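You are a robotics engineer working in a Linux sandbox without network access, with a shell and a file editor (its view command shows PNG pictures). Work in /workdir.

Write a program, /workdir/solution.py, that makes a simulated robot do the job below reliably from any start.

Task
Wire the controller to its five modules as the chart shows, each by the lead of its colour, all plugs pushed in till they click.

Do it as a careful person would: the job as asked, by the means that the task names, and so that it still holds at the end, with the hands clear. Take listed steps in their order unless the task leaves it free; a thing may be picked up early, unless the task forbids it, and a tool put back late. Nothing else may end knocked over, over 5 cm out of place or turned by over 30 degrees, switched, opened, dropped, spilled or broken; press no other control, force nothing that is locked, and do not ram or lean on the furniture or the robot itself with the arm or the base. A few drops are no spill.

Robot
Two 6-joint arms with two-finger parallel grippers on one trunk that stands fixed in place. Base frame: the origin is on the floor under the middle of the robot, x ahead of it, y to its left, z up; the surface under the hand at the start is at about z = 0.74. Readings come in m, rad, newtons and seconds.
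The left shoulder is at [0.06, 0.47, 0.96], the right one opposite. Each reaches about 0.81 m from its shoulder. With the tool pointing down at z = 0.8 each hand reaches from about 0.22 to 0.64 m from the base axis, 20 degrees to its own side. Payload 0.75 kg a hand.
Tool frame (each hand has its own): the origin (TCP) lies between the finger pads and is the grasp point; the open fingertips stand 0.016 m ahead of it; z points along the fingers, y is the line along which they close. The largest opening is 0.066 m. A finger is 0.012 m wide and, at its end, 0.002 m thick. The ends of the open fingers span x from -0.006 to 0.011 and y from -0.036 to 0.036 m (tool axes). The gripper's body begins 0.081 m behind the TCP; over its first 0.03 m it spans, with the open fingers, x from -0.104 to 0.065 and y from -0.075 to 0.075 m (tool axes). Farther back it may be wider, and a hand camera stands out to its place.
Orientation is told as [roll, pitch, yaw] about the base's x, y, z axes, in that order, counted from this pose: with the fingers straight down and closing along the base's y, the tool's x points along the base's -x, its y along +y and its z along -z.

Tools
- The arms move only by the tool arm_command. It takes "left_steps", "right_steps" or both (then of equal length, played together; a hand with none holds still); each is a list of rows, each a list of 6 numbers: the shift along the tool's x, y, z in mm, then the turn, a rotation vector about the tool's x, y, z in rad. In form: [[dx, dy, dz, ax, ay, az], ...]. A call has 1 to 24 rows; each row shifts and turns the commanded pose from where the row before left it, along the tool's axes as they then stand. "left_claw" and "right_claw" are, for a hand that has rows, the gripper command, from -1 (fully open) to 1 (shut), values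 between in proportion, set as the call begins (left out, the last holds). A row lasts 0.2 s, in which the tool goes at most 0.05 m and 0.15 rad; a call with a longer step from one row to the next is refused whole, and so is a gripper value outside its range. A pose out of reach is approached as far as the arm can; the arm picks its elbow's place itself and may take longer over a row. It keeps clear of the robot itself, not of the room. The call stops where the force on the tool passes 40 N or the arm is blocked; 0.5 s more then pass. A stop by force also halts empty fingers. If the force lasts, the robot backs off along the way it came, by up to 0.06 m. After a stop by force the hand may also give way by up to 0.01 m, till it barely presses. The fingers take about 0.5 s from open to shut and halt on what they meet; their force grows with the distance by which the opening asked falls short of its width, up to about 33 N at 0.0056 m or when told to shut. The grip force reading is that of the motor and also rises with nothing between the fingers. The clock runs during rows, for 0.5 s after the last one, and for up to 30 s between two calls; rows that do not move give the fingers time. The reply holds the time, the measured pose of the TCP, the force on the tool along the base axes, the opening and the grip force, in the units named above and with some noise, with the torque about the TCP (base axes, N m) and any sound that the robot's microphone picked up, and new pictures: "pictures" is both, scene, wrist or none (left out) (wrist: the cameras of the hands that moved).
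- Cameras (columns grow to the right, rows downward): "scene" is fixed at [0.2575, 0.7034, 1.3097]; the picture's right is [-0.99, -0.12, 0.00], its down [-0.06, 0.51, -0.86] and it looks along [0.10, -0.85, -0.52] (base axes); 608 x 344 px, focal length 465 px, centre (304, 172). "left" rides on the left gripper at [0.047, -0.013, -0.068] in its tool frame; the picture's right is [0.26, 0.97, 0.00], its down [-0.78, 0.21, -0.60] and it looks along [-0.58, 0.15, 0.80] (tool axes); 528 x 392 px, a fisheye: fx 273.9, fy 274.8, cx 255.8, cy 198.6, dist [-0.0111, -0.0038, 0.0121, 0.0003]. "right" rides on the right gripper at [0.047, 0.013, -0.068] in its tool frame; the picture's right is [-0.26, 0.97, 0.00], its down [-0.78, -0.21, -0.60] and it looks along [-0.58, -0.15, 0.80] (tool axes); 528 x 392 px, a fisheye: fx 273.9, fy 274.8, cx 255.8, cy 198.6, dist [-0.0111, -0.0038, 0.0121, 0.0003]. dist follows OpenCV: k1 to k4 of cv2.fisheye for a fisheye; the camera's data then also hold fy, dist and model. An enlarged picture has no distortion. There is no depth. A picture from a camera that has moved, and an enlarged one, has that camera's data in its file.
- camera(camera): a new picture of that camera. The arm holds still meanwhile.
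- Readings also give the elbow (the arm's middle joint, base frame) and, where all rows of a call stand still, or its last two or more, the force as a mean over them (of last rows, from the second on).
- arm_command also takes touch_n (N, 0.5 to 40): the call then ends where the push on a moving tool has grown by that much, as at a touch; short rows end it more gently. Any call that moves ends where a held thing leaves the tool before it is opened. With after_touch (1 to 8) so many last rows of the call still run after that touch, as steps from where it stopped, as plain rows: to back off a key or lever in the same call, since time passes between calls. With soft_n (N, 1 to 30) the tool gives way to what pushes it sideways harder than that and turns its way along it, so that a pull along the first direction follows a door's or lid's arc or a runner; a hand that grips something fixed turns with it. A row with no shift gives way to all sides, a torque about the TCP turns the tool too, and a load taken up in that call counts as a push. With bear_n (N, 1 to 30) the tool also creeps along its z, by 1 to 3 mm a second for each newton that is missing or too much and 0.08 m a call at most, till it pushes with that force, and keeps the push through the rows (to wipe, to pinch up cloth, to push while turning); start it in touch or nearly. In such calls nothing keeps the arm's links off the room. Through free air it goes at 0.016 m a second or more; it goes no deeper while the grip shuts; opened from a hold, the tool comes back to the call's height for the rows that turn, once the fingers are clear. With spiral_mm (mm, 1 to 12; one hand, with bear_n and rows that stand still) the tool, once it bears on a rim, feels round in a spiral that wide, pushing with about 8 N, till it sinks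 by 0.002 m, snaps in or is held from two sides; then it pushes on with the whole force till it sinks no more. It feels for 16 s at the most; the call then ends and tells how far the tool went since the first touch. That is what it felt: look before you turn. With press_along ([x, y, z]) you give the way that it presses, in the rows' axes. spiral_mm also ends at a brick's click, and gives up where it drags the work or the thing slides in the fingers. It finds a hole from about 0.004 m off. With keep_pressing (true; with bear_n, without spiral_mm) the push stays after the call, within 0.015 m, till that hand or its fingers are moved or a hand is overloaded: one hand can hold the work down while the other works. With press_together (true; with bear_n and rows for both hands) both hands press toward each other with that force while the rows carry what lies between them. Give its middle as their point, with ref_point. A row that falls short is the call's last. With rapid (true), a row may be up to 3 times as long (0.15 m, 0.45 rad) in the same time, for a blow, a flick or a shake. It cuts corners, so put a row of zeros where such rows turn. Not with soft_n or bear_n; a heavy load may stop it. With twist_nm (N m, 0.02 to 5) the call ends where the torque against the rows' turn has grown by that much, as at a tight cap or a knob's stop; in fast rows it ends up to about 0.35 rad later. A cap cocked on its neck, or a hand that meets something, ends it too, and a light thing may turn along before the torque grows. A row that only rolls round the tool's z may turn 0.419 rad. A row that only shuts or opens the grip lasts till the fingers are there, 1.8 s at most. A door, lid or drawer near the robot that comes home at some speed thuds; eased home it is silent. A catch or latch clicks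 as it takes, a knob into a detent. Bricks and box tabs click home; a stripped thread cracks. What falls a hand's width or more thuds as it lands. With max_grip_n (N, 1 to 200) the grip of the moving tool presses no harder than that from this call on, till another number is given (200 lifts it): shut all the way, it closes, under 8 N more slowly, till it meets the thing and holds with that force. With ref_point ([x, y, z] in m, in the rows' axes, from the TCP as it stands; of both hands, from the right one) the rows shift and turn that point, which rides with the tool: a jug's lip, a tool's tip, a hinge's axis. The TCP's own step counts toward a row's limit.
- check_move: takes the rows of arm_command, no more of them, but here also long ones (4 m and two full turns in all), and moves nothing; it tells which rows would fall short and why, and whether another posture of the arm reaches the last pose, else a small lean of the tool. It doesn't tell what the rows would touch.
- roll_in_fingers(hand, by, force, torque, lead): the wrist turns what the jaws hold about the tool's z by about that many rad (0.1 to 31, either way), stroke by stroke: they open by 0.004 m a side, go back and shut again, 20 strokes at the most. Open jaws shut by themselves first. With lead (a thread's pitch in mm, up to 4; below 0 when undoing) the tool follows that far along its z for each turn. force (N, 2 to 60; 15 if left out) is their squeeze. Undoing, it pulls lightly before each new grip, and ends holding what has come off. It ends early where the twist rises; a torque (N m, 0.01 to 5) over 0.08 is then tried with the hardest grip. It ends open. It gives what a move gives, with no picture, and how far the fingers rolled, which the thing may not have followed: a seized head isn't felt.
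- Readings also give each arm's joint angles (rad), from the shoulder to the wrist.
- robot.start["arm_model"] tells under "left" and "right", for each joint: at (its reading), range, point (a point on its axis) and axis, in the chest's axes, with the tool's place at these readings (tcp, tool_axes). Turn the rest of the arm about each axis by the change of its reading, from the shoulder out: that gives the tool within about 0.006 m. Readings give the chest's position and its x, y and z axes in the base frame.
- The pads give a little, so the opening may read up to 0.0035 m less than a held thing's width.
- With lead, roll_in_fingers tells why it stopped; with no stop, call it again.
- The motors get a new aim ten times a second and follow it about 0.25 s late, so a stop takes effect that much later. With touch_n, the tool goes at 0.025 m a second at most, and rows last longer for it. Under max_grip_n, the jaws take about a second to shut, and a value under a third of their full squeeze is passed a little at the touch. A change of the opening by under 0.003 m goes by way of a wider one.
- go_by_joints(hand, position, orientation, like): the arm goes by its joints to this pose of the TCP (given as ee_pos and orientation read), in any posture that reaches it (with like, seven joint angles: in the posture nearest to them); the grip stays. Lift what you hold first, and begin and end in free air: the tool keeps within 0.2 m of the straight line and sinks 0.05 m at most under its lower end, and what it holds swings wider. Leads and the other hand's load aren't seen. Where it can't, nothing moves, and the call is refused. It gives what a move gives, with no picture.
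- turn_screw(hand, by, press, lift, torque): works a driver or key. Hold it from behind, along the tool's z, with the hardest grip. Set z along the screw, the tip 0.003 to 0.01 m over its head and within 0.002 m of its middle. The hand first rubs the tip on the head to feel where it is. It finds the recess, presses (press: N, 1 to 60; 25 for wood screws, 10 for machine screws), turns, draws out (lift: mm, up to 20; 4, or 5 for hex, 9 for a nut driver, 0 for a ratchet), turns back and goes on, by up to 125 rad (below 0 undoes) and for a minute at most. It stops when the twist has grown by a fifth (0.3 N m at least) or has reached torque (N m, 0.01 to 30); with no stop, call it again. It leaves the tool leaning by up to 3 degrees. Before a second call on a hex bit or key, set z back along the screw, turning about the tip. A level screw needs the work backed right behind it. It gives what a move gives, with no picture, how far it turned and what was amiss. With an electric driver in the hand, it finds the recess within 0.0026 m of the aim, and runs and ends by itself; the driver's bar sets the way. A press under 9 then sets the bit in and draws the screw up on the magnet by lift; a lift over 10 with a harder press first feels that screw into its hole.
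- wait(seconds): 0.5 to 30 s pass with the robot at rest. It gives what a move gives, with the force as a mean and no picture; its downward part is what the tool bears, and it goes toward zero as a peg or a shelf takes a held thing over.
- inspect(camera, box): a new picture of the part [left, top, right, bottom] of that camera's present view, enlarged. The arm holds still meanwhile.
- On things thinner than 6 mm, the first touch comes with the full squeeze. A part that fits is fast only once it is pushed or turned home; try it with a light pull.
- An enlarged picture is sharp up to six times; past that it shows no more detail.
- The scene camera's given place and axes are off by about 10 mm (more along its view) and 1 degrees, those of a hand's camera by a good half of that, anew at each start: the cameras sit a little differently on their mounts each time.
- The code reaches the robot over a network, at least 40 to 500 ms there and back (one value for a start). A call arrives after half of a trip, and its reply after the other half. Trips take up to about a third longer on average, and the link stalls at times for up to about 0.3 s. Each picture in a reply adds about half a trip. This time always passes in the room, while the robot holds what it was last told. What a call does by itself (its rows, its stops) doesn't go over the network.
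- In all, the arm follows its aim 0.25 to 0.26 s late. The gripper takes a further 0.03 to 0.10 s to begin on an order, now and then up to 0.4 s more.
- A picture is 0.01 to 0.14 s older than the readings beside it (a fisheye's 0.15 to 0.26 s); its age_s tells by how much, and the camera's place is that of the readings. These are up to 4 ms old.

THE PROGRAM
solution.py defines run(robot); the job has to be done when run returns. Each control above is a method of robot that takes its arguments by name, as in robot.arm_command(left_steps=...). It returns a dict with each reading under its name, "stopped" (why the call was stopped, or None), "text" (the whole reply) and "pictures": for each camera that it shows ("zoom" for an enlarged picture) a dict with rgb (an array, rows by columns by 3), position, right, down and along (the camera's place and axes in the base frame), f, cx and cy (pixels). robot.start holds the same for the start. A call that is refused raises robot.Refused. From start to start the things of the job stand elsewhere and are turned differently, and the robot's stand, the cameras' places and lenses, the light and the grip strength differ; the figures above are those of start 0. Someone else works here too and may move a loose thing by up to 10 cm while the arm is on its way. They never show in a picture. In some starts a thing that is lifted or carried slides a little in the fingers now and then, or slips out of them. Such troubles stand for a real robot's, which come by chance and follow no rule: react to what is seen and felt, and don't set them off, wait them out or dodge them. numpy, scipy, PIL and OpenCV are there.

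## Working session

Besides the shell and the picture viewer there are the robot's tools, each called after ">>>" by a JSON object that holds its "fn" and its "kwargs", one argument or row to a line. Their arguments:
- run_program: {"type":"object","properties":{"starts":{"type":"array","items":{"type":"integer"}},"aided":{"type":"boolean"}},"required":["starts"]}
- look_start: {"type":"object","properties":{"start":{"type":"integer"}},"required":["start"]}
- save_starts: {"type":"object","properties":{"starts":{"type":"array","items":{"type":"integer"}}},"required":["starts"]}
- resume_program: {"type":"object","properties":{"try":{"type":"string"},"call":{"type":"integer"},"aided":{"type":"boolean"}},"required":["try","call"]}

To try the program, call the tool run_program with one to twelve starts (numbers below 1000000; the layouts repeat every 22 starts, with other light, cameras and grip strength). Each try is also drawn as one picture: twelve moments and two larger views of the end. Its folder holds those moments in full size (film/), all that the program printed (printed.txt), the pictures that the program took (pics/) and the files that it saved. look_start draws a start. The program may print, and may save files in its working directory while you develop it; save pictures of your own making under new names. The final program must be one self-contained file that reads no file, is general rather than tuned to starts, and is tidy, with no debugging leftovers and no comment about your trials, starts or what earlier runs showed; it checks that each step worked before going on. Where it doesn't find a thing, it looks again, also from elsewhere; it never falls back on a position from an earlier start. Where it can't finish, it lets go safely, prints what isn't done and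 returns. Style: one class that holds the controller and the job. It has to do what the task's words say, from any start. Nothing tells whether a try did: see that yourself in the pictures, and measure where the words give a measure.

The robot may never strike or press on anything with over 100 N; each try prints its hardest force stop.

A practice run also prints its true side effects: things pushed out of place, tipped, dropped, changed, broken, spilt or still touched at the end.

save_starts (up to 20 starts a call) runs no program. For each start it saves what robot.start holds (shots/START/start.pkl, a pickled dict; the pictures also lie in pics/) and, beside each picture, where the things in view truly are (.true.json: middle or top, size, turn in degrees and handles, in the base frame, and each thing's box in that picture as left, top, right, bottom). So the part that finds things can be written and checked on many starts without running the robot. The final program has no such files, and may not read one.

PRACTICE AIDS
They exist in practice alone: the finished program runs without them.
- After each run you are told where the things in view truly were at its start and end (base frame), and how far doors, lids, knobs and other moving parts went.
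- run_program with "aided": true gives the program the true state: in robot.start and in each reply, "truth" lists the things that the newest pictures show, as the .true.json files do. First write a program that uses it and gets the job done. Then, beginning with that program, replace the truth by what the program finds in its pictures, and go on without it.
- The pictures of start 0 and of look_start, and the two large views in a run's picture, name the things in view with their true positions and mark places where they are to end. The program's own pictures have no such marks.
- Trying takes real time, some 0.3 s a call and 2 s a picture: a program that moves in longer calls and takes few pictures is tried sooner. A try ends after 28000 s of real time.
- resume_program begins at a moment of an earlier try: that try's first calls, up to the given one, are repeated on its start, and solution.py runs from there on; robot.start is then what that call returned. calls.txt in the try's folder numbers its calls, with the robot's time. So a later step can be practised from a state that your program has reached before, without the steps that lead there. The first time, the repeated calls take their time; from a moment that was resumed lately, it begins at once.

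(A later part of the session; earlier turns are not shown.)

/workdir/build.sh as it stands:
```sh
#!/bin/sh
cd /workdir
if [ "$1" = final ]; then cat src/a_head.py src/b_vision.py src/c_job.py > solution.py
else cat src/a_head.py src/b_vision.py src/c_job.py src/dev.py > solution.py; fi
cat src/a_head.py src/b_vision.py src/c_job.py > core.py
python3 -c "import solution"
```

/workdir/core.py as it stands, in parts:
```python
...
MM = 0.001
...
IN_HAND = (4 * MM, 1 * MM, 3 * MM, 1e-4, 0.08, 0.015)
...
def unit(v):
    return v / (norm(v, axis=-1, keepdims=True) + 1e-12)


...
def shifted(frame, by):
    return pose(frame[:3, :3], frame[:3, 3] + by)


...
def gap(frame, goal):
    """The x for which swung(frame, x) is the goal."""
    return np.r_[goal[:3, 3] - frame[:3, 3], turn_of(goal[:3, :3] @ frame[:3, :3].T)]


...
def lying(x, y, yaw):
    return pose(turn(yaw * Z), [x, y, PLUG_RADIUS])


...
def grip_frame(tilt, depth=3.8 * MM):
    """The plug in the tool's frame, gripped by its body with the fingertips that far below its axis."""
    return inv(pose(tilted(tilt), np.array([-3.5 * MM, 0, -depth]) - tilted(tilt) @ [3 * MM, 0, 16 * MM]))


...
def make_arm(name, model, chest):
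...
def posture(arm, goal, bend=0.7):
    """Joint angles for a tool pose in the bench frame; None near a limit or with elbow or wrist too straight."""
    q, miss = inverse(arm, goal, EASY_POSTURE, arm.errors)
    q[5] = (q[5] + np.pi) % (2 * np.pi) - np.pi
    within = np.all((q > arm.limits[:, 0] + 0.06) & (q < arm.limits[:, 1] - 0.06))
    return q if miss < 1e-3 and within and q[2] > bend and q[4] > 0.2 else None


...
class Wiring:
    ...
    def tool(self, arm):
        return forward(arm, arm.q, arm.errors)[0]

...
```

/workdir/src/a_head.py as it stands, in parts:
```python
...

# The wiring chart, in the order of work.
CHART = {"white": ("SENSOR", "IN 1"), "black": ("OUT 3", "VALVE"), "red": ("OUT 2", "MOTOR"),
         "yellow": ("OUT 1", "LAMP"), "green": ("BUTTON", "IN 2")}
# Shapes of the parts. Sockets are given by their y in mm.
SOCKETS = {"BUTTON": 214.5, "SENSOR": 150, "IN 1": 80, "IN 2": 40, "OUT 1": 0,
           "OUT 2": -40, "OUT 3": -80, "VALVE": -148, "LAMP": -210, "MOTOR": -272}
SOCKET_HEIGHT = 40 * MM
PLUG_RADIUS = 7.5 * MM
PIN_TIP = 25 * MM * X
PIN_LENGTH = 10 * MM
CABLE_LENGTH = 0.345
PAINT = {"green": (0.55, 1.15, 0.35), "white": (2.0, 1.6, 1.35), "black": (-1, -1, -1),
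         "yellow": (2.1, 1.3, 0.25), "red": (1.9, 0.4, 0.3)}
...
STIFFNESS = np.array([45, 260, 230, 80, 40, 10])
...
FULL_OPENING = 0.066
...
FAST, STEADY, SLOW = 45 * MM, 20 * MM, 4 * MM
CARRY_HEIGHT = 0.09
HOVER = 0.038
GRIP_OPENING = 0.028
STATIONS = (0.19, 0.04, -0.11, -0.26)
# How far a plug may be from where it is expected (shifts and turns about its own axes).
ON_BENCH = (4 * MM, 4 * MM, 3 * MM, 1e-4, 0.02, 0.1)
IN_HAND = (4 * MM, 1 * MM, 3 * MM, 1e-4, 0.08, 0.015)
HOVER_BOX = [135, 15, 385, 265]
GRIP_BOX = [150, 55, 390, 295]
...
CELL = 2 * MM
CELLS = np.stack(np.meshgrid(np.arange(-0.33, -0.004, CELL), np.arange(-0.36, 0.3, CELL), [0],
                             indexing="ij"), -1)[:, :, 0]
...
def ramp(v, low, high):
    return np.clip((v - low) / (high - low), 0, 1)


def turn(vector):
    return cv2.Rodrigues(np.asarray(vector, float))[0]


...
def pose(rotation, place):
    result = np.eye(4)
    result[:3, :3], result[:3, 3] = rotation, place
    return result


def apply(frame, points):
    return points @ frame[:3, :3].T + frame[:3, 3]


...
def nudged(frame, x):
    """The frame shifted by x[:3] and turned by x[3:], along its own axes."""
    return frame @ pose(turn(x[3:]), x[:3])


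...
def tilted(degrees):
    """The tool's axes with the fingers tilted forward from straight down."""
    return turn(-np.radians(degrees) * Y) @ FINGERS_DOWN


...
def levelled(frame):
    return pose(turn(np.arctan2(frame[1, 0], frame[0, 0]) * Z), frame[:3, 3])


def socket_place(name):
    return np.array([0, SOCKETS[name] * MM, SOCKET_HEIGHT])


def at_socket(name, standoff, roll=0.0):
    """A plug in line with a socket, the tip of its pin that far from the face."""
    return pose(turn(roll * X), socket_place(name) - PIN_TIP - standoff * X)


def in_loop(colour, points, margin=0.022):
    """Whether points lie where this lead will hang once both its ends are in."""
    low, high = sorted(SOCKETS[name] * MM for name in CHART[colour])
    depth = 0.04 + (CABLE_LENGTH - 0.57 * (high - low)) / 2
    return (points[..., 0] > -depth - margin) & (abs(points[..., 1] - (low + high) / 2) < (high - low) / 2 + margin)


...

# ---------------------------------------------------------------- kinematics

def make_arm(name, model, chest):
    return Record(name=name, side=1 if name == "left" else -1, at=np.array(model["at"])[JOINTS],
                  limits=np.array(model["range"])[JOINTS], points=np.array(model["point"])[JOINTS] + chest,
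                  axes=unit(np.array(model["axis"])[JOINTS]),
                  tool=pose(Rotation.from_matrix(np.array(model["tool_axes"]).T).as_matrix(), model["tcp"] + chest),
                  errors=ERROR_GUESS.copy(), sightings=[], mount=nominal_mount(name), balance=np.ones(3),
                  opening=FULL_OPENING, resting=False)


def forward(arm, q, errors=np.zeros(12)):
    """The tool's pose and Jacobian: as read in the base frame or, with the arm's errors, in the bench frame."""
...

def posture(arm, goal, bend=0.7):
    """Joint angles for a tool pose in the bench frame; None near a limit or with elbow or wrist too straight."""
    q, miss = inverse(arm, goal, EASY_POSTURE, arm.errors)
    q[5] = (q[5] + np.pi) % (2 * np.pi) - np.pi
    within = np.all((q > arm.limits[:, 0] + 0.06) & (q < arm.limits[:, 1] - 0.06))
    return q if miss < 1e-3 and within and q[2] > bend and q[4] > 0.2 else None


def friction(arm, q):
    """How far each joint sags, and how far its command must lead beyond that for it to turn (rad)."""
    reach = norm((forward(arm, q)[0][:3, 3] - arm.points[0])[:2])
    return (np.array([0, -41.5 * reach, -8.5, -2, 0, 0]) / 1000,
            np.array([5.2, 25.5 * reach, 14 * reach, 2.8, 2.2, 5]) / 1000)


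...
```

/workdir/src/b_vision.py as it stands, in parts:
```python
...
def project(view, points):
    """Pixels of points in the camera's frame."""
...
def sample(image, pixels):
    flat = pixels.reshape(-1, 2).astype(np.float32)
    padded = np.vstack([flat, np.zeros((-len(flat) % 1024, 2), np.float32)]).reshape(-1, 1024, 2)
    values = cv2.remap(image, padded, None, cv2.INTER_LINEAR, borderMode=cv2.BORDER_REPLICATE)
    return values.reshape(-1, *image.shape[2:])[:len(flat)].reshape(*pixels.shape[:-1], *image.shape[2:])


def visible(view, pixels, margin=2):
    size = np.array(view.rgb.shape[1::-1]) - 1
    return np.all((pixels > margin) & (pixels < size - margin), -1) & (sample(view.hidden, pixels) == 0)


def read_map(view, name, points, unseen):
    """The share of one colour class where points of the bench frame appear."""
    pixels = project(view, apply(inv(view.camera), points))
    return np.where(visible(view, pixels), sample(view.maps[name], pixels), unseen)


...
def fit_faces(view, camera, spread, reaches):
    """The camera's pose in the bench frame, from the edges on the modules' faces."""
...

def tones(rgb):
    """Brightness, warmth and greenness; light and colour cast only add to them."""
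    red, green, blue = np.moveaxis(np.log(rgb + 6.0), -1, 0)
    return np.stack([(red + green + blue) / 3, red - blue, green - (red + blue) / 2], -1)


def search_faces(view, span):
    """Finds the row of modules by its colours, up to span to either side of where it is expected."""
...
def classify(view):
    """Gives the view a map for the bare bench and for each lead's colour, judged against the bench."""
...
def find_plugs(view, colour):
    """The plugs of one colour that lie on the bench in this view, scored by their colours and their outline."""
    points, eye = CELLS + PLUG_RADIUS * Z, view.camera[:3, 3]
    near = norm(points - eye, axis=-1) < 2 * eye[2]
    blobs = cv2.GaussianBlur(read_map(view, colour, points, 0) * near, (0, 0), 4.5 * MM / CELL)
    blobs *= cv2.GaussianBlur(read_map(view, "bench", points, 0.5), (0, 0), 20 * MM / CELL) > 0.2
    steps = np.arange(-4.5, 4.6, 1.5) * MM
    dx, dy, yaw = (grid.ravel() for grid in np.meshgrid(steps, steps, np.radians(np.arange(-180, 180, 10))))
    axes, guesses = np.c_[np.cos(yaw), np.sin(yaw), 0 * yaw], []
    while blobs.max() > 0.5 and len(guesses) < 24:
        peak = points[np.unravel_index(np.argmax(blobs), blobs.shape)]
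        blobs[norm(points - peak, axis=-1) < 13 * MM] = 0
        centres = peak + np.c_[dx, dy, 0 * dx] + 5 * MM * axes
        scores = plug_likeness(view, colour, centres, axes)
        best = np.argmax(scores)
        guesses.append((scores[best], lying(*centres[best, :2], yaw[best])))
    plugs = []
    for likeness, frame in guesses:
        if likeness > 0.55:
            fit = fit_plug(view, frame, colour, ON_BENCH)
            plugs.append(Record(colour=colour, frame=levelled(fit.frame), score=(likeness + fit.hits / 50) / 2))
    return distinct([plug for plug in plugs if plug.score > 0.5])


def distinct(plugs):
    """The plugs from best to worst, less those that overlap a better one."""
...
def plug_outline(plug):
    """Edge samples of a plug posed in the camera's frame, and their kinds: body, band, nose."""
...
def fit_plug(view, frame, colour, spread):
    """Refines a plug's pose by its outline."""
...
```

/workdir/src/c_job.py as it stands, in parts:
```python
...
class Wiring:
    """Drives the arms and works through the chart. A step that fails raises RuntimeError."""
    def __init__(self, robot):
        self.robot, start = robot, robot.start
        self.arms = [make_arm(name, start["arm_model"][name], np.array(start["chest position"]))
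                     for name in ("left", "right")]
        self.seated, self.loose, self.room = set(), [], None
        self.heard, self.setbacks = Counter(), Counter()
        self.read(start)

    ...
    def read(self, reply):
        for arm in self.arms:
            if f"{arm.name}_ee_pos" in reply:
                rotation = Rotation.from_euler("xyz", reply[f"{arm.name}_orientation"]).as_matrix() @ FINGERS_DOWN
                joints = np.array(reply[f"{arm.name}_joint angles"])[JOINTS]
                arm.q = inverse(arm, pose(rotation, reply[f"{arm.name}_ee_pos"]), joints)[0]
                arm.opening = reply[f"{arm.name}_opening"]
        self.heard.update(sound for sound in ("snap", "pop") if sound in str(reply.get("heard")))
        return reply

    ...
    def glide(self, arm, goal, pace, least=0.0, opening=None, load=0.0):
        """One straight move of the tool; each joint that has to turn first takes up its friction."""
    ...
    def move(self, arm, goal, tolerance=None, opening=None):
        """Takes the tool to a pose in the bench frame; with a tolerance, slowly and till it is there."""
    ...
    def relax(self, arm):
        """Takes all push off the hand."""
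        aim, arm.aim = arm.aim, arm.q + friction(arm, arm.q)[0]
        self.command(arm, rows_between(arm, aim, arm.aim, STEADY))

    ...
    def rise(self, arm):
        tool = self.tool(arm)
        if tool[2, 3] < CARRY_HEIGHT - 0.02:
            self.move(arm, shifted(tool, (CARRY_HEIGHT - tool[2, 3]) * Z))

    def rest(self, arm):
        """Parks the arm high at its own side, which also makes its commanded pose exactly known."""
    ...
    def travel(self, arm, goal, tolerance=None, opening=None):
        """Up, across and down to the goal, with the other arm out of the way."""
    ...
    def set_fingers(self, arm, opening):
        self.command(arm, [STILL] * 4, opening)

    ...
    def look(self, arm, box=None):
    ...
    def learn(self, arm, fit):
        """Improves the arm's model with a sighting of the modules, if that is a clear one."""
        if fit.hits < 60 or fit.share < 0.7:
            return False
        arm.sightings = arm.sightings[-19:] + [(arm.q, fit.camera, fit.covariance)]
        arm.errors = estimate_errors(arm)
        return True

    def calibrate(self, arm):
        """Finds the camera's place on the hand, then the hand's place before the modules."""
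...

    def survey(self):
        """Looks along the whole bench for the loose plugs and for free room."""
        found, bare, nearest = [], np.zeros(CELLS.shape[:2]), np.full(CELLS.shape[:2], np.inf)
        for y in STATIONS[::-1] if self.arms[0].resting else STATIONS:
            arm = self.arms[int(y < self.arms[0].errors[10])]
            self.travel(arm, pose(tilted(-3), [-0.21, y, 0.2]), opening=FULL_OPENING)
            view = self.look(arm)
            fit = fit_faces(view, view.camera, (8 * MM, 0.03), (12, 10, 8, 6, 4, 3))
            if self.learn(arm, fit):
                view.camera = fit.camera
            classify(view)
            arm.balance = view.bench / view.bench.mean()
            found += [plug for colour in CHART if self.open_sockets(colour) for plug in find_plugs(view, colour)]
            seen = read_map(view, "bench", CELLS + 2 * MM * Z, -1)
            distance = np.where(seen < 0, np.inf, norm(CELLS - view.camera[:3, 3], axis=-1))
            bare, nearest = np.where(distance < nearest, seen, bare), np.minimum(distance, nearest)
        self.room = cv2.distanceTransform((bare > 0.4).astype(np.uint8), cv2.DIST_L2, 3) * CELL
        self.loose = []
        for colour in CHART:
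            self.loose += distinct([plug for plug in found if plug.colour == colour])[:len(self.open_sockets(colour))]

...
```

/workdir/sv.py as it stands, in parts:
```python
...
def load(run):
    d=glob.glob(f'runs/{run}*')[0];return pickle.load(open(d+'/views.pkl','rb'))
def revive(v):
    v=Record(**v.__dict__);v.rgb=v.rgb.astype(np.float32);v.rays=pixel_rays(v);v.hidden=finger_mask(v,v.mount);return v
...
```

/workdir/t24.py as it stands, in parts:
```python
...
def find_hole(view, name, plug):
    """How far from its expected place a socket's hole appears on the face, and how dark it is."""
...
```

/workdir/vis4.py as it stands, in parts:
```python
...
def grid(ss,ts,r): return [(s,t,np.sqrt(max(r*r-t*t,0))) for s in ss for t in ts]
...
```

View /workdir/tmp/m.png

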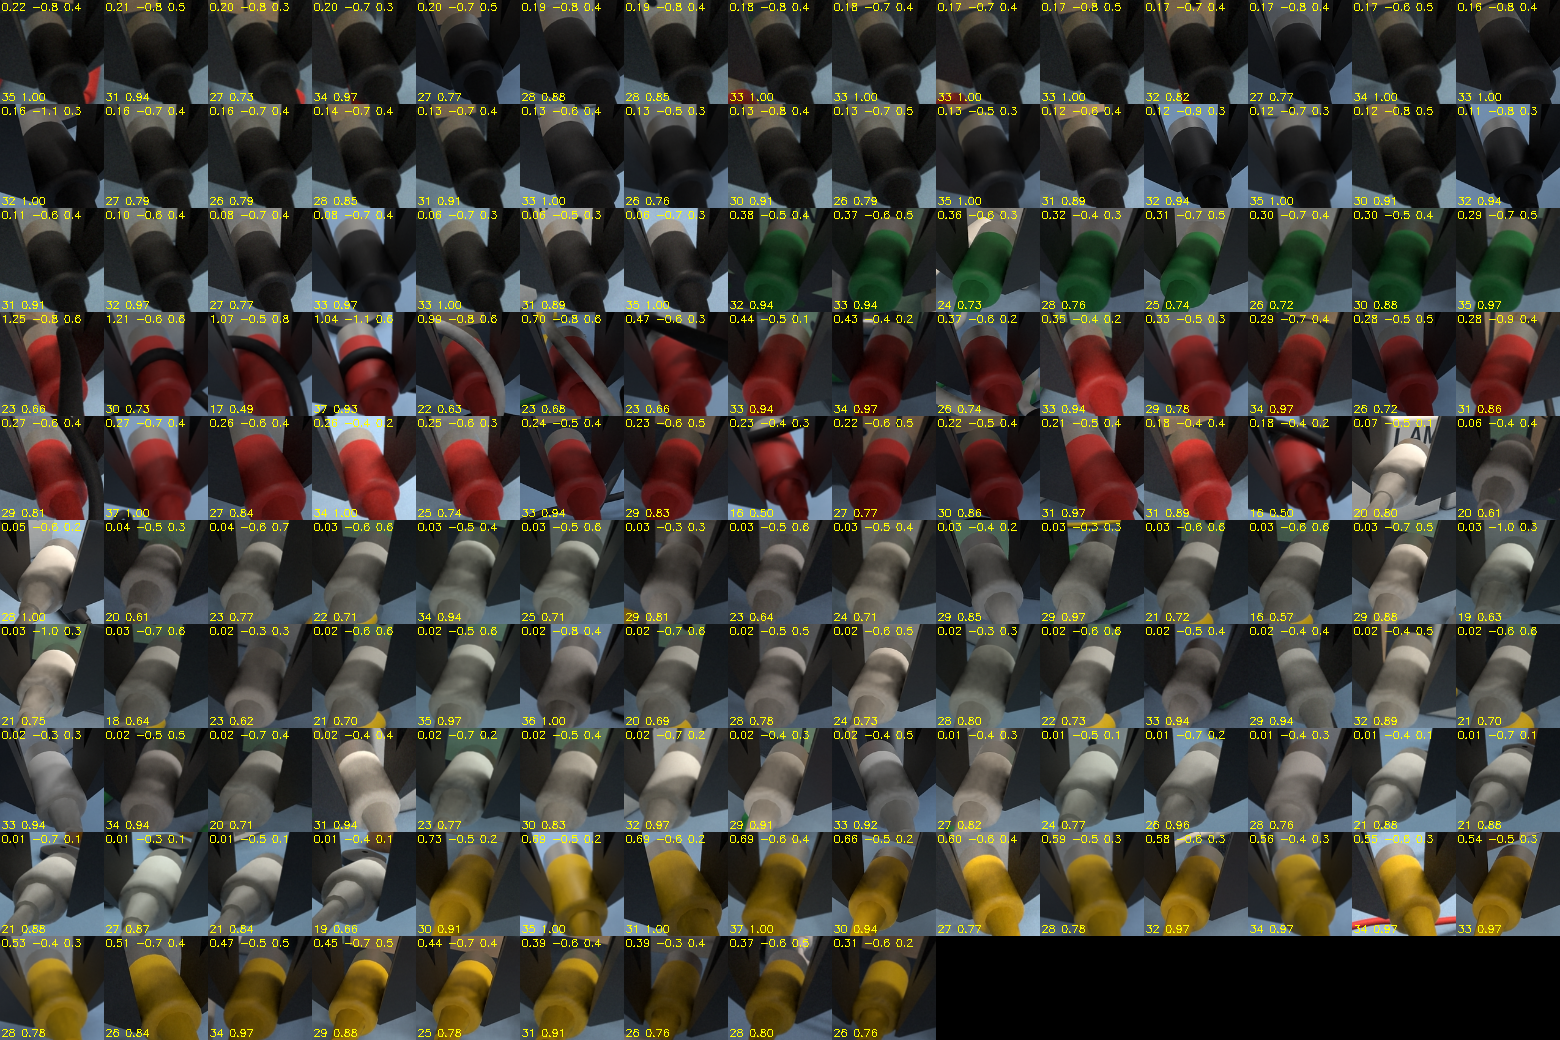

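```bash
cd /workdir && cat >> src/b_vision.py <<'E'


def cable_over(view, frame):
    """The share of a plug's body that shows another colour than most of it."""
    s, angle = (grid.reshape(-1, 1) for grid in np.meshgrid(np.arange(-13, 4.1), np.linspace(-0.9, 0.9, 13)))
    centre, axis = (inv(view.camera) @ frame)[:3, [3, 0]].T
    facing = unit(axis * (centre @ axis) - centre)
    pixels = project(view, centre + (s * axis + 7.3 * (np.cos(angle) * facing + np.sin(angle) * np.cross(axis, facing))) * MM)
    rgb = sample(cv2.GaussianBlur(view.rgb, (0, 0), 2), pixels)[visible(view, pixels)] + 4
    usual = np.median(rgb, 0)
    return np.mean((norm(unit(rgb) - unit(usual), axis=1) > 0.3) | (abs(np.log(rgb.sum(1) / usual.sum())) > 1.3))
E
sh build.sh; cat > t27.py <<'E'
import sv,glob,numpy as np,time
from core import *
R=[]
for d in sorted(glob.glob('runs/015*')):
    V,_=sv.load(d[5:]);k=0
    for v in V:
        k=k+1 if 'line_up' in v.tag else 0
        if v.opening<0.017 and k<=1 and v.notes and v.notes[0][0]=='plug':
            best=max([n for n in v.notes if n[0]=='plug'],key=lambda n:n[2]);colour=best[5]
            v=sv.revive(v);f=fit_plug(v,best[1],colour,IN_HAND);R.append((round(float(cable_over(v,f.frame)),3),d[9:],v.tag,colour,round(float(f.share),2)))
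print(sorted(R)[::-1][:16])
V,arms=sv.load('015_start12')
for v in V[:60]:
    if 'survey' in v.tag:
        v=sv.revive(v);f=fit_faces(v, v.camera, (8 * MM, 0.03), (12, 10, 8, 6, 4, 3));s=''
        if f.share<0.7:
            t=time.time();g=search_faces(v,0.02);d=gap(v.camera,g.camera);s=f'-> {g.hits} {g.share:.2f} {(d[:3]*1000).round(0)} {np.degrees(d[3:]).round(1)} {time.time()-t:.1f}s'
        print(v.tag,round(v.camera[1,3],2),f.hits,round(f.share,2),s)
E
python3 t27.py
```

```text
[(0.37, 'start3', '96 r line_up', 'red', 0.63), (0.306, 'start18', '59 r line_up', 'red', 0.49), (0.244, 'start18', '80 r pick', 'red', 0.93), (0.218, 'start18', '81 r line_up', 'red', 0.73), (0.201, 'start7', '76 r pick', 'red', 0.66), (0.085, 'start3', '95 r pick', 'red', 0.68), (0.059, 'start18', '58 r pick', 'red', 0.66), (0.057, 'start12', '15 l line_up', 'white', 0.63), (0.054, 'start9', '82 r pick', 'black', 1.0), (0.03, 'start7', '31 l pick', 'white', 0.8), (0.03, 'start18', '22 l pick', 'white', 0.97), (0.03, 'start12', '38 l line_up', 'white', 0.77), (0.029, 'start7', '39 l line_up', 'white', 0.75), (0.024, 'start7', '38 l pick', 'white', 1.0), (0.019, 'start3', '57 r pick', 'black', 0.94), (0.015, 'start3', '27 l pick', 'white', 0.94)]
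8 r survey -0.25 13 0.3 -> 40 1.00 [5. 4. 3.] [-2.8  0.5 -1.7] 0.3s
9 r survey -0.1 70 0.42 -> 139 1.00 [ 6.  4. -4.] [-2.6 -0.3 -1.7] 0.3s
10 l survey 0.03 244 1.0 
11 l survey 0.18 75 1.0 
16 r survey -0.25 12 0.28 -> 39 0.97 [5. 4. 4.] [-3.   0.6 -1.6] 0.3s
17 r survey -0.1 70 0.41 -> 146 0.95 [-0. -4. -6.] [-1.8 -1.3 -0.7] 0.3s
18 l survey 0.03 241 1.0 
19 l survey 0.18 74 1.0 
25 l survey 0.18 67 0.89 
26 l survey 0.03 236 0.96 
27 r survey -0.09 75 0.44 -> 150 0.98 [ 2.  0. -5.] [-2.1 -0.9 -1.3] 0.3s
28 r survey -0.24 13 0.3 -> 40 1.00 [ 6. -8.  3.] [-1.5  0.6 -0.3] 0.3s
31 r survey -0.25 11 0.26 -> 40 1.00 [  7. -19.   2.] [-0.1  0.5  1.1] 0.3s
32 r survey -0.1 72 0.43 -> 141 1.00 [ 3. -0. -5.] [-2.1 -0.7 -1.2] 0.3s
33 l survey 0.03 235 0.96 
34 l survey 0.18 64 0.85 
39 r survey -0.25 12 0.29 -> 39 0.97 [5. 4. 3.] [-2.9  0.5 -1.6] 0.2s
40 r survey -0.09 74 0.44 -> 151 0.99 [ 2.  1. -5.] [-2.2 -0.9 -1.2] 0.2s
41 l survey 0.03 235 0.96 
42 l survey 0.18 65 0.87 
51 l survey 0.18 54 0.71 
52 l survey 0.03 222 0.91 
53 r survey -0.09 79 0.45 -> 153 1.00 [ 3.  0. -4.] [-2.1 -0.7 -1.3] 0.3s
54 r survey -0.25 12 0.28 -> 40 1.00 [4. 5. 3.] [-2.8  0.5 -1.8] 0.3s
```

```bash
cd /workdir && cat > t28.py <<'E'
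import pickle,numpy as np,time
from core import *
st=pickle.load(open('shots/3/start.pkl','rb'))
arm=make_arm('left',st['arm_model']['left'],np.array(st['chest position']))
print(arm.points.round(3),arm.limits.round(2),arm.tool[:3,3])
arm.errors[10]=-0.04
t=time.time();n=0
for tilt,yaw in ((20,0),(20,-60),(20,60),(0,0),(20,150)):
    g=grip_frame(tilt);print('tilt',tilt,'yaw',yaw)
    for x in (-0.06,-0.12,-0.18,-0.24,-0.3):
        s=''
        for y in np.arange(0.4,-0.35,-0.02):
            T=lying(x,y-0.04,np.radians(yaw))@inv(g);n+=1
            s+='#' if all(posture(arm,shifted(T,h*Z)) is not None for h in (0,0.08)) else '.'
        print(' ',x,s)
print((time.time()-t)/n)
print('   base y 0.4 .. step -0.02')
E
python3 t28.py
```

```text
[[0.06  0.47  0.912]
 [0.06  0.47  0.96 ]
 [0.165 0.329 1.21 ]
 [0.285 0.169 1.211]
 [0.344 0.089 1.212]
 [0.343 0.09  1.107]] [[-3.05  3.05]
 [-1.82  1.22]
 [ 0.03  3.11]
 [-3.05  3.05]
 [-1.83  2.2 ]
 [-3.05  3.05]] [0.3413 0.0922 1.0122]
tilt 20 yaw 0
  -0.06 #####################.................
  -0.12 ...####################...............
  -0.18 ....####################..............
  -0.24 #########################.............
  -0.3 ..########################............
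tilt 20 yaw -60
  -0.06 #######################...............
  -0.12 #########################.............
  -0.18 ########..#################...........
  -0.24 #####..........#############..........
  -0.3 ######..........#############.........
tilt 20 yaw 60
  -0.06 #################.....................
  -0.12 ###################...................
  -0.18 ####################..................
  -0.24 #####################.................
  -0.3 ######################................
tilt 0 yaw 0
  -0.06 ##################....................
  -0.12 #####################.................
  -0.18 ######################................
  -0.24 ########################..............
  -0.3 #########################.............
tilt 20 yaw 150
  -0.06 ####..................................
  -0.12 ##..........####......................
  -0.18 #.........#########...................
  -0.24 ........#############.................
  -0.3 ......################................
0.004839896402860942
   base y 0.4 .. step -0.02
```

```bash
cd /workdir && python3 - <<'E'
import re
s=open('src/a_head.py').read()
s=s.replace('''# The wiring chart, in the order of work.
CHART = {"white": ("SENSOR", "IN 1"), "black": ("OUT 3", "VALVE"), "red": ("OUT 2", "MOTOR"),
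         "yellow": ("OUT 1", "LAMP"), "green": ("BUTTON", "IN 2")}''','''# The wiring chart: each lead's right and left socket.
CHART = {"green": ("IN 2", "BUTTON"), "white": ("IN 1", "SENSOR"), "black": ("VALVE", "OUT 3"),
         "red": ("MOTOR", "OUT 2"), "yellow": ("LAMP", "OUT 1")}''')
s=s.replace("CABLE_LENGTH = 0.345\n","PLUG_LINE = np.outer(np.linspace(-25, 25, 6), X * MM)\n")
s=s.replace("GRIP_OPENING = 0.028\n","GRIP_OPENING = 0.025\nBODY, CONE = -3.5 * MM, -23 * MM\n")
s=s.replace("IN_HAND = (","IN_SOCKET = (4 * MM, 1 * MM, 1 * MM, 1e-4, 0.02, 0.02)\nIN_HAND = (")
a=s.index("def in_loop(");b=s.index("# ---------------------------------------------------------------- kinematics")
s=s[:a]+'''def in_loop(colour, points):
    """Whether any of the points lie within a finger's width of where this lead will hang when it is in."""
    right, left = (SOCKETS[name] * MM for name in CHART[colour])
    aside = abs(points[..., 1] - (left + right) / 2)
    behind = -points[..., 0] - 0.215 + 0.22 * (left - right)
    outside = np.max([aside - (left - right) / 2, behind, 0.77 * (aside - 0.02) + 0.64 * behind], 0)
    return np.any(outside < 0.018 + 0.012 * ramp(points[..., 0], -0.08, -0.05), -1)


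def grip_frame(tilt, along=BODY):
    """The plug in the tool's frame, with the fingertips at that place along it and a little below its axis."""
    return inv(pose(tilted(tilt), np.array([along, 0, -3.8 * MM]) - tilted(tilt) @ [3 * MM, 0, 16 * MM]))


def hand_is_clear(tool, sockets):
    """Whether the open hand keeps off the modules, their knobs, the chart and the plugs in these sockets."""
    w = GRIP_OPENING / 2 / MM
    half = np.array([(-2, w, 16), (8, w + 2, 16), (-13, w + 3, -14), (-4, w + 15, -14), (14, w + 15, -14),
                     (-19, w + 5, -32), (-10, w + 25, -32), (-26, w + 6, -50), (-15, w + 38, -50),
                     (20, w + 38, -50), (-30, 75, -81), (30, 75, -81), (-104, 25, -81), (70, 35, -60)])
    corners = apply(tool, np.stack([half, half * [1, -1, 1]], 1) * MM)
    x, y, z = corners.reshape(-1, 3).T
    if np.any((abs(y + 0.03) < 0.285) & ((x > -0.003) & (z < 0.09) | (x > 0.01) & (z < 0.108) | (x > 0.072))):
        return False
    sides = ConvexHull(corners[:10].reshape(-1, 3)).equations
    plugs = np.reshape([socket_place(name) - out * MM * X for name in sockets for out in (5, 15, 25)], (-1, 3))
    return np.all((plugs @ sides[:, :3].T + sides[:, 3]).max(1) > PLUG_RADIUS + 2 * MM)


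'''+s[b:]
s=s.replace("opening=FULL_OPENING, resting=False)","opening=FULL_OPENING, resting=False, plug=None, held=None)")
s=s.replace("def posture(arm, goal, bend=0.7):","def posture(arm, goal, bend=0.65):")
s=s.replace('''def friction(arm, q):''','''def overreach(arm, centres, axes, grip):
    """Roughly how far beyond the arm's reach plugs with these centres and axes lie."""
    return norm((centres - 0.2 * grip[2, 0] * axes - arm.points[0] - arm.errors[9:])[:, :2], axis=1) - 0.57


def friction(arm, q):''')
open('src/a_head.py','w').write(s)
s=open('src/b_vision.py').read()
s=s.replace('''def tones(rgb):''','''def find_hole(view, name):
    """How far from its expected place on the face a socket's hole appears; None if it is not seen."""
    steps = np.arange(-17, 17.1, 0.5) * MM
    spots = steps[None, :, None] * Y + steps[:, None, None] * Z
    pixels = project(view, apply(inv(view.camera), socket_place(name) + spots))
    seen = visible(view, pixels).astype(np.float32)
    light = np.log(sample(cv2.GaussianBlur(view.rgb, (0, 0), 1.5), pixels).mean(2) + 6)
    radius, parts = norm(spots[22:-22, 22:-22], axis=2) / MM, []
    for area in (radius < 2.7, (radius > 3.8) & (radius < 5.5)):
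        share, total, square = (cv2.filter2D(seen * light ** k, -1, area / area.sum()) for k in range(3))
        mean = total / (share + 1e-3)
        parts.append((share, mean, np.sqrt(np.maximum(square / (share + 1e-3) - mean ** 2, 0))))
    (inner, dark, spotted), (outer, bright, uneven) = parts
    score = (bright - dark - spotted - uneven) * ramp(np.minimum(inner, outer), 0.3, 0.6) * (norm(spots, axis=2) < 11 * MM)
    return spots[np.unravel_index(np.argmax(score), score.shape)] if score.max() > 0.35 else None


def tones(rgb):''')
s=s.replace("return distinct([plug for plug in plugs if plug.score > 0.5])","return distinct([plug for plug in plugs if plug.score > 0.5 and plug.frame[0, 3] < -0.006])")
open('src/b_vision.py','w').write(s)

s=open('src/c_job.py').read()
s=s.replace('''        self.seated, self.loose, self.room = set(), [], None
        self.heard, self.setbacks = Counter(), Counter()
''','''        self.seated, self.order, self.loose, self.top_view = set(), list(CHART), [], {}
        self.heard, self.setbacks, self.moves = Counter(), Counter(), Counter()
        self.colour, self.in_doubt = None, False
''')
s=s.replace('''        self.heard.update(sound for sound in ("snap", "pop") if sound in str(reply.get("heard")))
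''','''        sounds = [sound for sound in ("snap", "pop") if sound in str(reply.get("heard"))]
        self.heard.update(sounds)
        self.in_doubt |= "pop" in sounds
''')
a=s.index("    def survey(self):")
s=s[:a]+'''    def sight(self, arm):
        """A picture whose camera pose is corrected by the modules in it, where they show clearly."""
        view = self.look(arm)
        fit = fit_faces(view, view.camera, (8 * MM, 0.03), (12, 10, 8, 6, 4, 3))
        if fit.share < 0.7:
            fit = search_faces(view, 0.02)
        if self.learn(arm, fit):
            view.camera = fit.camera
        return view

    def nearer_arm(self, y):
        return self.arms[int(y < self.arms[0].errors[10])]

    def survey(self):
        """Looks along the whole bench for the loose plugs and for free room; from other places after a setback."""
        x, aside = ((-0.21, 0), (-0.24, 0.045), (-0.18, -0.045))[self.setbacks[self.colour] % 3]
        found, nearest = [], np.full(CELLS.shape[:2], np.inf)
        self.top_view = dict.fromkeys(["bench", *CHART], 0)
        for y in np.add(STATIONS[::-1] if self.arms[0].resting else STATIONS, aside):
            arm = self.nearer_arm(y)
            self.travel(arm, pose(tilted(-3), [x, y, 0.2]), opening=FULL_OPENING)
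            view = self.sight(arm)
            classify(view)
            arm.balance = view.bench / view.bench.mean()
            found += [plug for colour in CHART if self.open_sockets(colour) for plug in find_plugs(view, colour)]
            maps = {name: read_map(view, name, CELLS + 2 * MM * Z, -1) for name in self.top_view}
            distance = np.where(maps["bench"] < 0, np.inf, norm(CELLS - view.camera[:3, 3], axis=-1))
            self.top_view = {name: np.where(distance < nearest, maps[name], self.top_view[name]) for name in maps}
            nearest = np.minimum(distance, nearest)
        self.loose = []
        for colour in CHART:
            plugs = distinct([plug for plug in found if plug.colour == colour])[:len(self.open_sockets(colour))]
            self.loose += [plug for plug in plugs if plug.score > 0.72] or plugs

    def check_sockets(self):
        """Strikes off the plugs that have come out; gives those that sit in their socket without being home."""
        names, plugs = sorted(SOCKETS, key=SOCKETS.get), {}
        for pair in zip(names[::2], names[1::2]):
            y = np.mean([SOCKETS[name] for name in pair]) * MM
            arm = self.nearer_arm(y)
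            self.travel(arm, pose(tilted(10), [-0.1, y - 0.01 * arm.side, 0.1]), opening=FULL_OPENING)
            camera = self.sight(arm).camera
            view = self.look(arm, HOVER_BOX)
            view.camera = camera @ inv(arm.mount) @ arm.mount
            for colour, name in itertools.product(CHART, pair):
                if name in CHART[colour]:
                    fit = max((fit_plug(view, at_socket(name, out * MM), colour, IN_SOCKET) for out in (-10, -6, -2)),
                              key=lambda fit: fit.hits)
                    there = find_hole(view, name) is None
                    out = apply(fit.frame, PIN_TIP - PIN_LENGTH * X) @ -X if fit.share > 0.5 else 3 * MM
                    plugs[name] = Record(colour=colour, frame=levelled(fit.frame), out=out, there=there, share=fit.share)
        self.seated = {name for name in self.seated if plugs[name].there and plugs[name].out < 4 * MM}
        while len(self.seated) > max(0, self.heard["snap"] - self.heard["pop"]):
            self.seated.remove(max(self.seated, key=lambda name: plugs[name].out))
        return [(plug, name) for name, plug in plugs.items() if plug.there and plug.share > 0.5 and name not in self.seated]

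    def open_sockets(self, colour):
        return [name for name in CHART[colour] if name not in self.seated]

    def look_at_grip(self, arm):
        """Measures where the held plug sits in the fingers; gives the picture, with the plug masked out."""
        view, tool = self.look(arm, GRIP_BOX), self.tool(arm)
        guesses = ((0, 0, 0), (4, 0, 0), (-4, 0, 0), (0, -5, 0), (0, 0, 0.25), (0, 0, -0.25))
        fits = [fit_plug(view, nudged(tool @ arm.held, np.array([x * MM, 0, z * MM, 0, pitch, 0])), arm.plug.colour, IN_HAND)
                for x, z, pitch in guesses]
        best = max(fits, key=lambda fit: fit.hits + 2 * (fit is fits[0]))
        if arm.opening < 0.009 or best.hits < 12 or best.share < 0.52:
            raise RuntimeError("the plug does not sit in the fingers as it should")
        arm.held = inv(tool) @ best.frame
        if cable_over(view, best.frame) > 0.08:
            raise RuntimeError("a cable has caught on the plug")
        outline = project(view, plug_outline(inv(view.camera) @ best.frame)[0][:, 0])
        cv2.fillConvexPoly(view.hidden, cv2.convexHull(outline.astype(np.int32)), 1)
        return view

    # ---- handling a plug

    def hover(self, arm, plug, grip):
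        """Brings the open fingers over a plug, following it if it lies elsewhere now; gives its pose."""
        frame = plug.frame
        self.travel(arm, shifted(frame, HOVER * Z) @ inv(grip), opening=GRIP_OPENING)
        for _ in range(3 if frame[2, 3] < SOCKET_HEIGHT / 2 else 0):
            view = self.look(arm, HOVER_BOX)
            classify(view)
            found = [other.frame for other in find_plugs(view, plug.colour)]
            if not found:
                raise RuntimeError("the plug is not where it was seen")
            seen = min(found, key=lambda other: norm(gap(other, frame) * [1, 1, 0, 0, 0, 0.02]))
            off, frame = gap(frame, seen), seen
            if norm(off[:2]) < 0.015 and abs(off[5]) < 0.4:
                break
            self.approach(arm, frame, grip, HOVER)
        return frame

    def approach(self, arm, frame, grip, height, tolerance=None):
        if not self.can_hold(arm, frame, grip, bend=0.4):
            raise RuntimeError("the plug is out of reach")
        self.move(arm, shifted(frame, height * Z) @ inv(grip), tolerance)

    def back_out(self, arm, frame, distance):
        """Draws what is gripped backward along the plug's line, out from under whatever lies across its nose."""
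        grip = inv(self.tool(arm)) @ frame
        for part in (1, 0.6, 0.3):
            back = shifted(frame, -part * distance * frame[:3, 0])
            if back[0, 3] > -0.3 and -0.33 < back[1, 3] < 0.27 and self.can_hold(arm, back, grip, bend=0.4):
                self.glide(arm, shifted(back, MM * Z) @ inv(grip), 2 * SLOW)
                return

    def pick(self, arm, plug, grip):
        """Grips a plug by its body and lifts it."""
        frame = self.hover(arm, plug, grip)
        self.approach(arm, frame, grip, 13 * MM, 2 * MM)
        fit = fit_plug(self.look(arm, GRIP_BOX), frame, plug.colour, ON_BENCH)
        if fit.share > 0.5:
            frame = levelled(fit.frame)
        self.approach(arm, frame, grip, 0, 1.5 * MM)
        self.set_fingers(arm, 0)
        self.back_out(arm, frame, 0.03)
        if not 0.011 < arm.opening < 0.0155:
            raise RuntimeError("the fingers did not close on the plug alone")
        arm.plug, arm.held = plug, shifted(grip, -0.5 * MM * Z)
        self.rise(arm)
        self.look_at_grip(arm)

    def pull_out(self, plug):
        """Draws a plug that cannot be picked up into the open, by the cone behind its body."""
        ways = self.grips(plug, (20, 35, 0, 50, -20), CONE)
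        if not ways:
            raise RuntimeError("the plug is out of reach")
        arm, grip = ways[0]
        frame = self.hover(arm, plug, grip)
        self.approach(arm, frame, grip, 0, 2 * MM)
        self.set_fingers(arm, 0)
        self.back_out(arm, frame, 0.05)
        self.let_go(arm)

    def lay_down(self, arm, spot):
        """Comes down along the plug's own line, so that the cable trails behind it."""
        above = shifted(spot, 0.07 * Z - 0.035 * spot[:3, 0])
        self.travel(arm, (above if self.can_hold(arm, above, arm.held, 0.3) else shifted(spot, 0.07 * Z)) @ inv(arm.held))
        self.move(arm, shifted(spot, 1.5 * MM * Z) @ inv(arm.held), 3 * MM)
        self.let_go(arm)

    def let_go(self, arm):
        arm.plug = None
        self.set_fingers(arm, GRIP_OPENING)
        self.rise(arm)

    def insert(self, arm, name):
        """Lines the held plug up by sight and pushes it in till it clicks."""
        roll = self.roll_for(arm, name, arm.held)
        if roll is None:
            raise RuntimeError("the socket is out of reach with this grip")
        correction = self.find_socket(arm, name, roll)
        for aside, above in ((0.3, 0), (0.3, 0), (0.3, 1.2), (0.3, -1.2), (-1.2, 0), (1.8, 0)):
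            goal = shifted(at_socket(name, 4 * MM, roll), np.array([0, aside * arm.side, above]) * MM)
            correction = self.line_up(arm, name, goal, correction)
            lined_up = correction @ goal @ inv(arm.held)
            if self.push(arm, lined_up):
                self.seated.add(name)
                arm.plug = None
                self.set_fingers(arm, GRIP_OPENING)
                self.glide(arm, shifted(self.tool(arm), turn(roll * X) @ [-4 * MM, 0, 0.03]), 2 * SLOW)
                return
            self.glide(arm, shifted(lined_up, -8 * MM * X), SLOW)
        raise RuntimeError("the plug did not click")

    def find_socket(self, arm, name, roll):
        """Looks for the hole past the held plug; gives the correction from true places to the arm's own reckoning."""
        self.travel(arm, shifted(at_socket(name, 0.02, roll), -3 * MM * arm.side * Y) @ inv(arm.held))
        camera = self.sight(arm).camera
        correction = self.tool(arm) @ arm.mount @ inv(camera)
        for aside, above in ((-6, -5), (4, -5), (-3, 6), (-3, 0)):
            better = self.measure_socket(arm, name, correction)
            if better is not None:
                return better
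            offset = np.array([0, aside * arm.side, above]) * MM
            self.move(arm, correction @ shifted(at_socket(name, 0.015, roll), offset) @ inv(arm.held))
        raise RuntimeError("the socket is not in sight")

    def measure_socket(self, arm, name, correction):
        view = self.look_at_grip(arm)
        reckoned, view.camera = view.camera, inv(correction) @ view.camera
        offset = find_hole(view, name)
        if offset is None:
            return None
        fit = fit_faces(view, shifted(view.camera, -offset), (1.5 * MM, 0.006), (3, 2))
        return reckoned @ inv(fit.camera) if fit.holes[name] >= 5 else None

    def line_up(self, arm, name, goal, correction):
        """Brings the held plug to the goal, looking again after each move; gives the newest correction."""
        for _ in range(4):
            self.move(arm, correction @ goal @ inv(arm.held), 1 * MM)
            better = self.measure_socket(arm, name, correction)
            correction = correction if better is None else better
            plug = inv(correction) @ self.tool(arm) @ arm.held
            off = apply(plug, PIN_TIP) - apply(goal, PIN_TIP)
            if abs(off[0]) < 2.5 * MM and norm(off[1:]) < 1.2 * MM and norm(gap(plug, goal)[3:]) < 0.05:
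                return correction
        if norm(off[1:]) > 3 * MM:
            raise RuntimeError("something holds the plug back")
        return correction

    def push(self, arm, lined_up):
        """Enters the hole and presses harder step by step while the plug goes in; tells whether it clicked."""
        snaps, tip, ways = self.heard["snap"], apply(arm.held, PIN_TIP), []
        wrench = np.r_[X, np.cross(lined_up[:3, :3] @ tip, X)]
        yielding = forward(arm, arm.q)[1].T @ wrench / STIFFNESS
        for depth, force in ((4, 0), (9, 4), (11, 10), (11, 16), (11, 22)):
            load = np.clip(force * yielding * [0.5, 1, 1, 1, 1, 1], -0.1, 0.1)
            load[0] = np.clip(load[0], -0.06, 0.06)
            self.glide(arm, shifted(lined_up, (4 + depth) * MM * X), 2 * SLOW if force else SLOW / 2, load=load)
            ways.append(apply(self.tool(arm), tip) - apply(lined_up, tip))
            on_the_face = force >= 10 and ways[-1][0] - ways[0][0] < 3 * MM
            if self.heard["snap"] > snaps or on_the_face or norm(ways[-1][1:]) > 5 * MM:
                break
        self.relax(arm)
        return self.heard["snap"] > snaps

    # ---- planning

    def can_hold(self, arm, frame, grip, bend=0.65):
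        """Whether the hand can come down to this plug and lift it."""
        tool = frame @ inv(grip)
        return (all(hand_is_clear(shifted(tool, height * Z), self.seated) for height in (0, 0.015, 0.03))
                and all(posture(arm, shifted(tool, height * Z), bend) is not None
                        for height in (0, CARRY_HEIGHT - tool[2, 3])))

    def roll_for(self, arm, name, grip):
        """The least lean to the arm's own side with which it reaches a socket, if any."""
        rolls = np.radians([0, -12, -24]) * arm.side
        return next((roll for roll in rolls if self.can_hold(arm, at_socket(name, -PIN_LENGTH, roll), grip)), None)

    def grips(self, plug, tilts, along=BODY):
        arms = sorted(self.arms, key=lambda arm: arm is not self.nearer_arm(plug.frame[1, 3]))
        ways = [(arm, grip_frame(tilt, along)) for tilt in tilts for arm in arms]
        return [(arm, grip) for arm, grip in ways if self.can_hold(arm, plug.frame, grip)]

    def partner(self, plug):
        """Where the other end of a plug's lead is, as a list of one place or none."""
        return ([socket_place(name) for name in CHART[plug.colour] if name in self.seated]
                + [other.frame[:3, 3] for other in self.loose if other.colour == plug.colour and other is not plug])[:1]

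    def free_spot(self, plug, arm, grip, name=None):
        """Where to lay a plug: near, roomy, clear of the leads that go in before it, and on its way to a socket."""
        x, y, yaw = (grid.ravel() for grid in np.meshgrid(
            np.arange(-0.27, -0.06, 0.01), np.arange(-0.31, 0.265, 0.01), np.radians(np.arange(-90, 91, 15))))
        centres, axes = np.c_[x, y, 0 * x], np.c_[np.cos(yaw), np.sin(yaw), 0 * x]
        points = centres[:, None] + PLUG_LINE[:, :1] * axes[:, None]
        bare = (self.top_view["bench"] > 0.4) | (cv2.dilate(self.top_view[plug.colour], np.ones((3, 3))) > 0.3)
        room = cv2.distanceTransform(bare.astype(np.uint8), cv2.DIST_L2, 3) * CELL
        trail = centres - apply(plug.frame, -0.17 * X)
        cost = (0.4 * norm(centres - plug.frame[:3, 3], axis=1) + 0.4 * np.maximum(0.17 - norm(trail, axis=1), 0)
                + 0.12 * (1 - (unit(trail) * axes).sum(1)) + 0.01 * abs(yaw)
                + 0.08 * ramp(sample(room, (points[:, 1:-1, 1::-1] - CELLS[0, 0, 1::-1]) / CELL).min(1), 0.02, 0.002)
                + 10 * np.maximum(points[..., 1].max(1) - 0.275, 0) + 10 * np.maximum(overreach(arm, centres, axes, grip), 0))
        for colour in self.order[:self.order.index(plug.colour)]:
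            cost += 0.5 * in_loop(colour, points)
        for other in self.loose:
            if other is not plug:
                distance = norm(points[:, :, None, :2] - apply(other.frame, PLUG_LINE)[:, :2], axis=-1).min((1, 2))
                cost += 0.5 * ramp(distance, 0.032, 0.016)
        for place in self.partner(plug):
            cost += 2 * np.maximum(norm(centres - place, axis=1) - 0.31, 0)
        if name:
            taker = min((one for one in self.arms if self.roll_for(one, name, grip_frame(20)) is not None),
                        key=lambda one: one is not self.nearer_arm(SOCKETS[name] * MM), default=arm)
            cost += 0.45 * abs(y - SOCKETS[name] * MM)
            cost += 10 * np.maximum(overreach(taker, centres, axes, grip_frame(20)) + 0.015, 0)
        for best in np.argsort(cost)[:1500]:
            if self.can_hold(arm, lying(x[best], y[best], yaw[best]), grip):
                return lying(x[best], y[best], yaw[best])
        raise RuntimeError("there is no room for the plug")

    def plan(self):
        """Orders the leads: those that are in or begun first, the rest so that the fewest plugs must make way."""
        covered = [(plug.colour, colour) for plug in self.loose for colour in CHART
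                   if in_loop(colour, apply(plug.frame, PLUG_LINE))]

        def trouble(order):
            return ([(len(self.open_sockets(colour)) > 0, self.setbacks[colour] // 6, len(self.open_sockets(colour)))
                     for colour in order], sum(order.index(over) < order.index(under) for under, over in covered))

        self.order = min(itertools.permutations(CHART), key=trouble)

    def next_plug(self):
        """The plug to handle now and its socket; without a socket, it only has to make way."""
        self.plan()
        self.colour = next(colour for colour in self.order if self.open_sockets(colour))
        for plug in self.loose:
            if (plug.colour != self.colour and self.moves[plug.colour] < 4 and self.setbacks[plug.colour] < 3
                    and len(self.open_sockets(self.colour)) == 2 and in_loop(self.colour, apply(plug.frame, PLUG_LINE))):
                self.colour = plug.colour
                return plug, None
        sockets = self.open_sockets(self.colour)
        plugs = sorted((plug for plug in self.loose if plug.colour == self.colour), key=lambda plug: plug.frame[1, 3])
        if not plugs:
            self.in_doubt |= self.setbacks[self.colour] % 3 == 1
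            raise RuntimeError(f"no {self.colour} plug was found")
        if len(plugs) == 1:
            return plugs[0], min(sockets, key=lambda name: abs(SOCKETS[name] * MM - plugs[0].frame[1, 3]))

        def strain(end):
            span = socket_place(sockets[end]) - plugs[1 - end].frame[:3, 3]
            return norm(span) + 10 * max(0.03 - span[1] * (2 * end - 1), 0)

        end = sorted((0, 1), key=strain)[self.setbacks[self.colour] // 3 % 2]
        return plugs[end], sockets[end]

    def handle(self, plug, name):
        """Puts a plug into its socket or, failing that, where the next attempt is easier."""
        setbacks = self.setbacks[plug.colour]
        ways = self.grips(plug, (20, 28, 16, 36, 8, 45, 0, -15, -30))
        if not ways or setbacks % 3 == 2:
            self.setbacks[plug.colour] += 1
            self.pull_out(plug)
            return
        drags = name and any(norm(place - socket_place(name)) > 0.37 and norm(place - plug.frame[:3, 3]) < 0.2
                             for place in self.partner(plug))
        direct = [(arm, grip) for arm, grip in ways
                  if name and not drags and grip[2, 0] < 0.65 and self.roll_for(arm, name, grip) is not None]
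        arm, grip = (direct or ways)[min(setbacks // 3, len(direct or ways) - 1)]
        if direct:
            self.pick(arm, plug, grip)
            self.insert(arm, name)
            self.setbacks[plug.colour] = 0
        else:
            spot = self.free_spot(plug, arm, grip, name)
            self.pick(arm, plug, grip)
            self.lay_down(arm, spot)
            self.moves[plug.colour] += 1

    def recover(self, reason):
        """Lays down what a hand still holds, and parks the hands."""
        self.setbacks[self.colour] += 1
        for arm in self.arms:
            try:
                if arm.plug and arm.opening > 0.009:
                    if apply(self.tool(arm) @ arm.held, PIN_TIP)[0] > -8 * MM and self.tool(arm)[2, 3] > 0.025:
                        self.move(arm, shifted(self.tool(arm), -0.025 * X))
                    level = levelled(self.tool(arm) @ arm.held)
                    arm.held = inv(self.tool(arm)) @ level
                    self.lay_down(arm, self.free_spot(arm.plug, arm, arm.held))
            except RuntimeError:
                pass
            if not arm.resting:
                self.let_go(arm)
                self.rest(arm)

    def advance(self):
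        """One step of the job."""
        if self.in_doubt:
            for plug, name in self.check_sockets():
                self.colour = plug.colour
                self.handle(plug, name)
                return
            self.in_doubt = False
        else:
            self.survey()
            self.handle(*self.next_plug())
            self.in_doubt |= len(self.seated) == len(SOCKETS)

    def work(self):
        for arm in self.arms:
            self.rest(arm)
        for arm in self.arms:
            self.calibrate(arm)
        for _ in range(60):
            if len(self.seated) == len(SOCKETS) and not self.in_doubt:
                break
            try:
                self.advance()
            except RuntimeError as reason:
                self.recover(reason)
        for arm in self.arms:
            self.rest(arm)


def run(robot):
    Wiring(robot).work()
'''
s=s.replace("view.camera = camera @ inv(arm.mount) @ arm.mount","view.camera = camera")
open('src/c_job.py','w').write(s)
E
python3 - <<'E'
import json
p=json.load(open('/workdir/start0/pics/000_left.json'));print({k:p[k] for k in p if k!='rgb'})
import pickle
V=pickle.load(open('/workdir/runs/015_start18/views.pkl','rb'))[0]
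for v in V[9:13]: print(v.tag,v.rgb.shape,v.f,v.cx,v.cy)
E
```

```text
{'position': [0.2182, 0.1033, 1.1494], 'right': [-0.2513, 0.9677, 0.0209], 'down': [0.783, 0.1906, 0.5921], 'along': [0.5689, 0.1652, -0.8056], 'f': 273.9, 'cx': 255.8, 'cy': 198.6, 'fy': 274.8, 'dist': [-0.0111, -0.0038, 0.0121, 0.0003], 'model': 'fisheye', 'age_s': 0.194}
10 l survey (392, 528, 3) 273.9 255.8 198.6
11 l pick (528, 528, 3) 442.1 253.2 399.0
12 l pick (528, 528, 3) 500.6 227.3 323.2
13 l pick (528, 528, 3) 500.6 227.3 323.2
```

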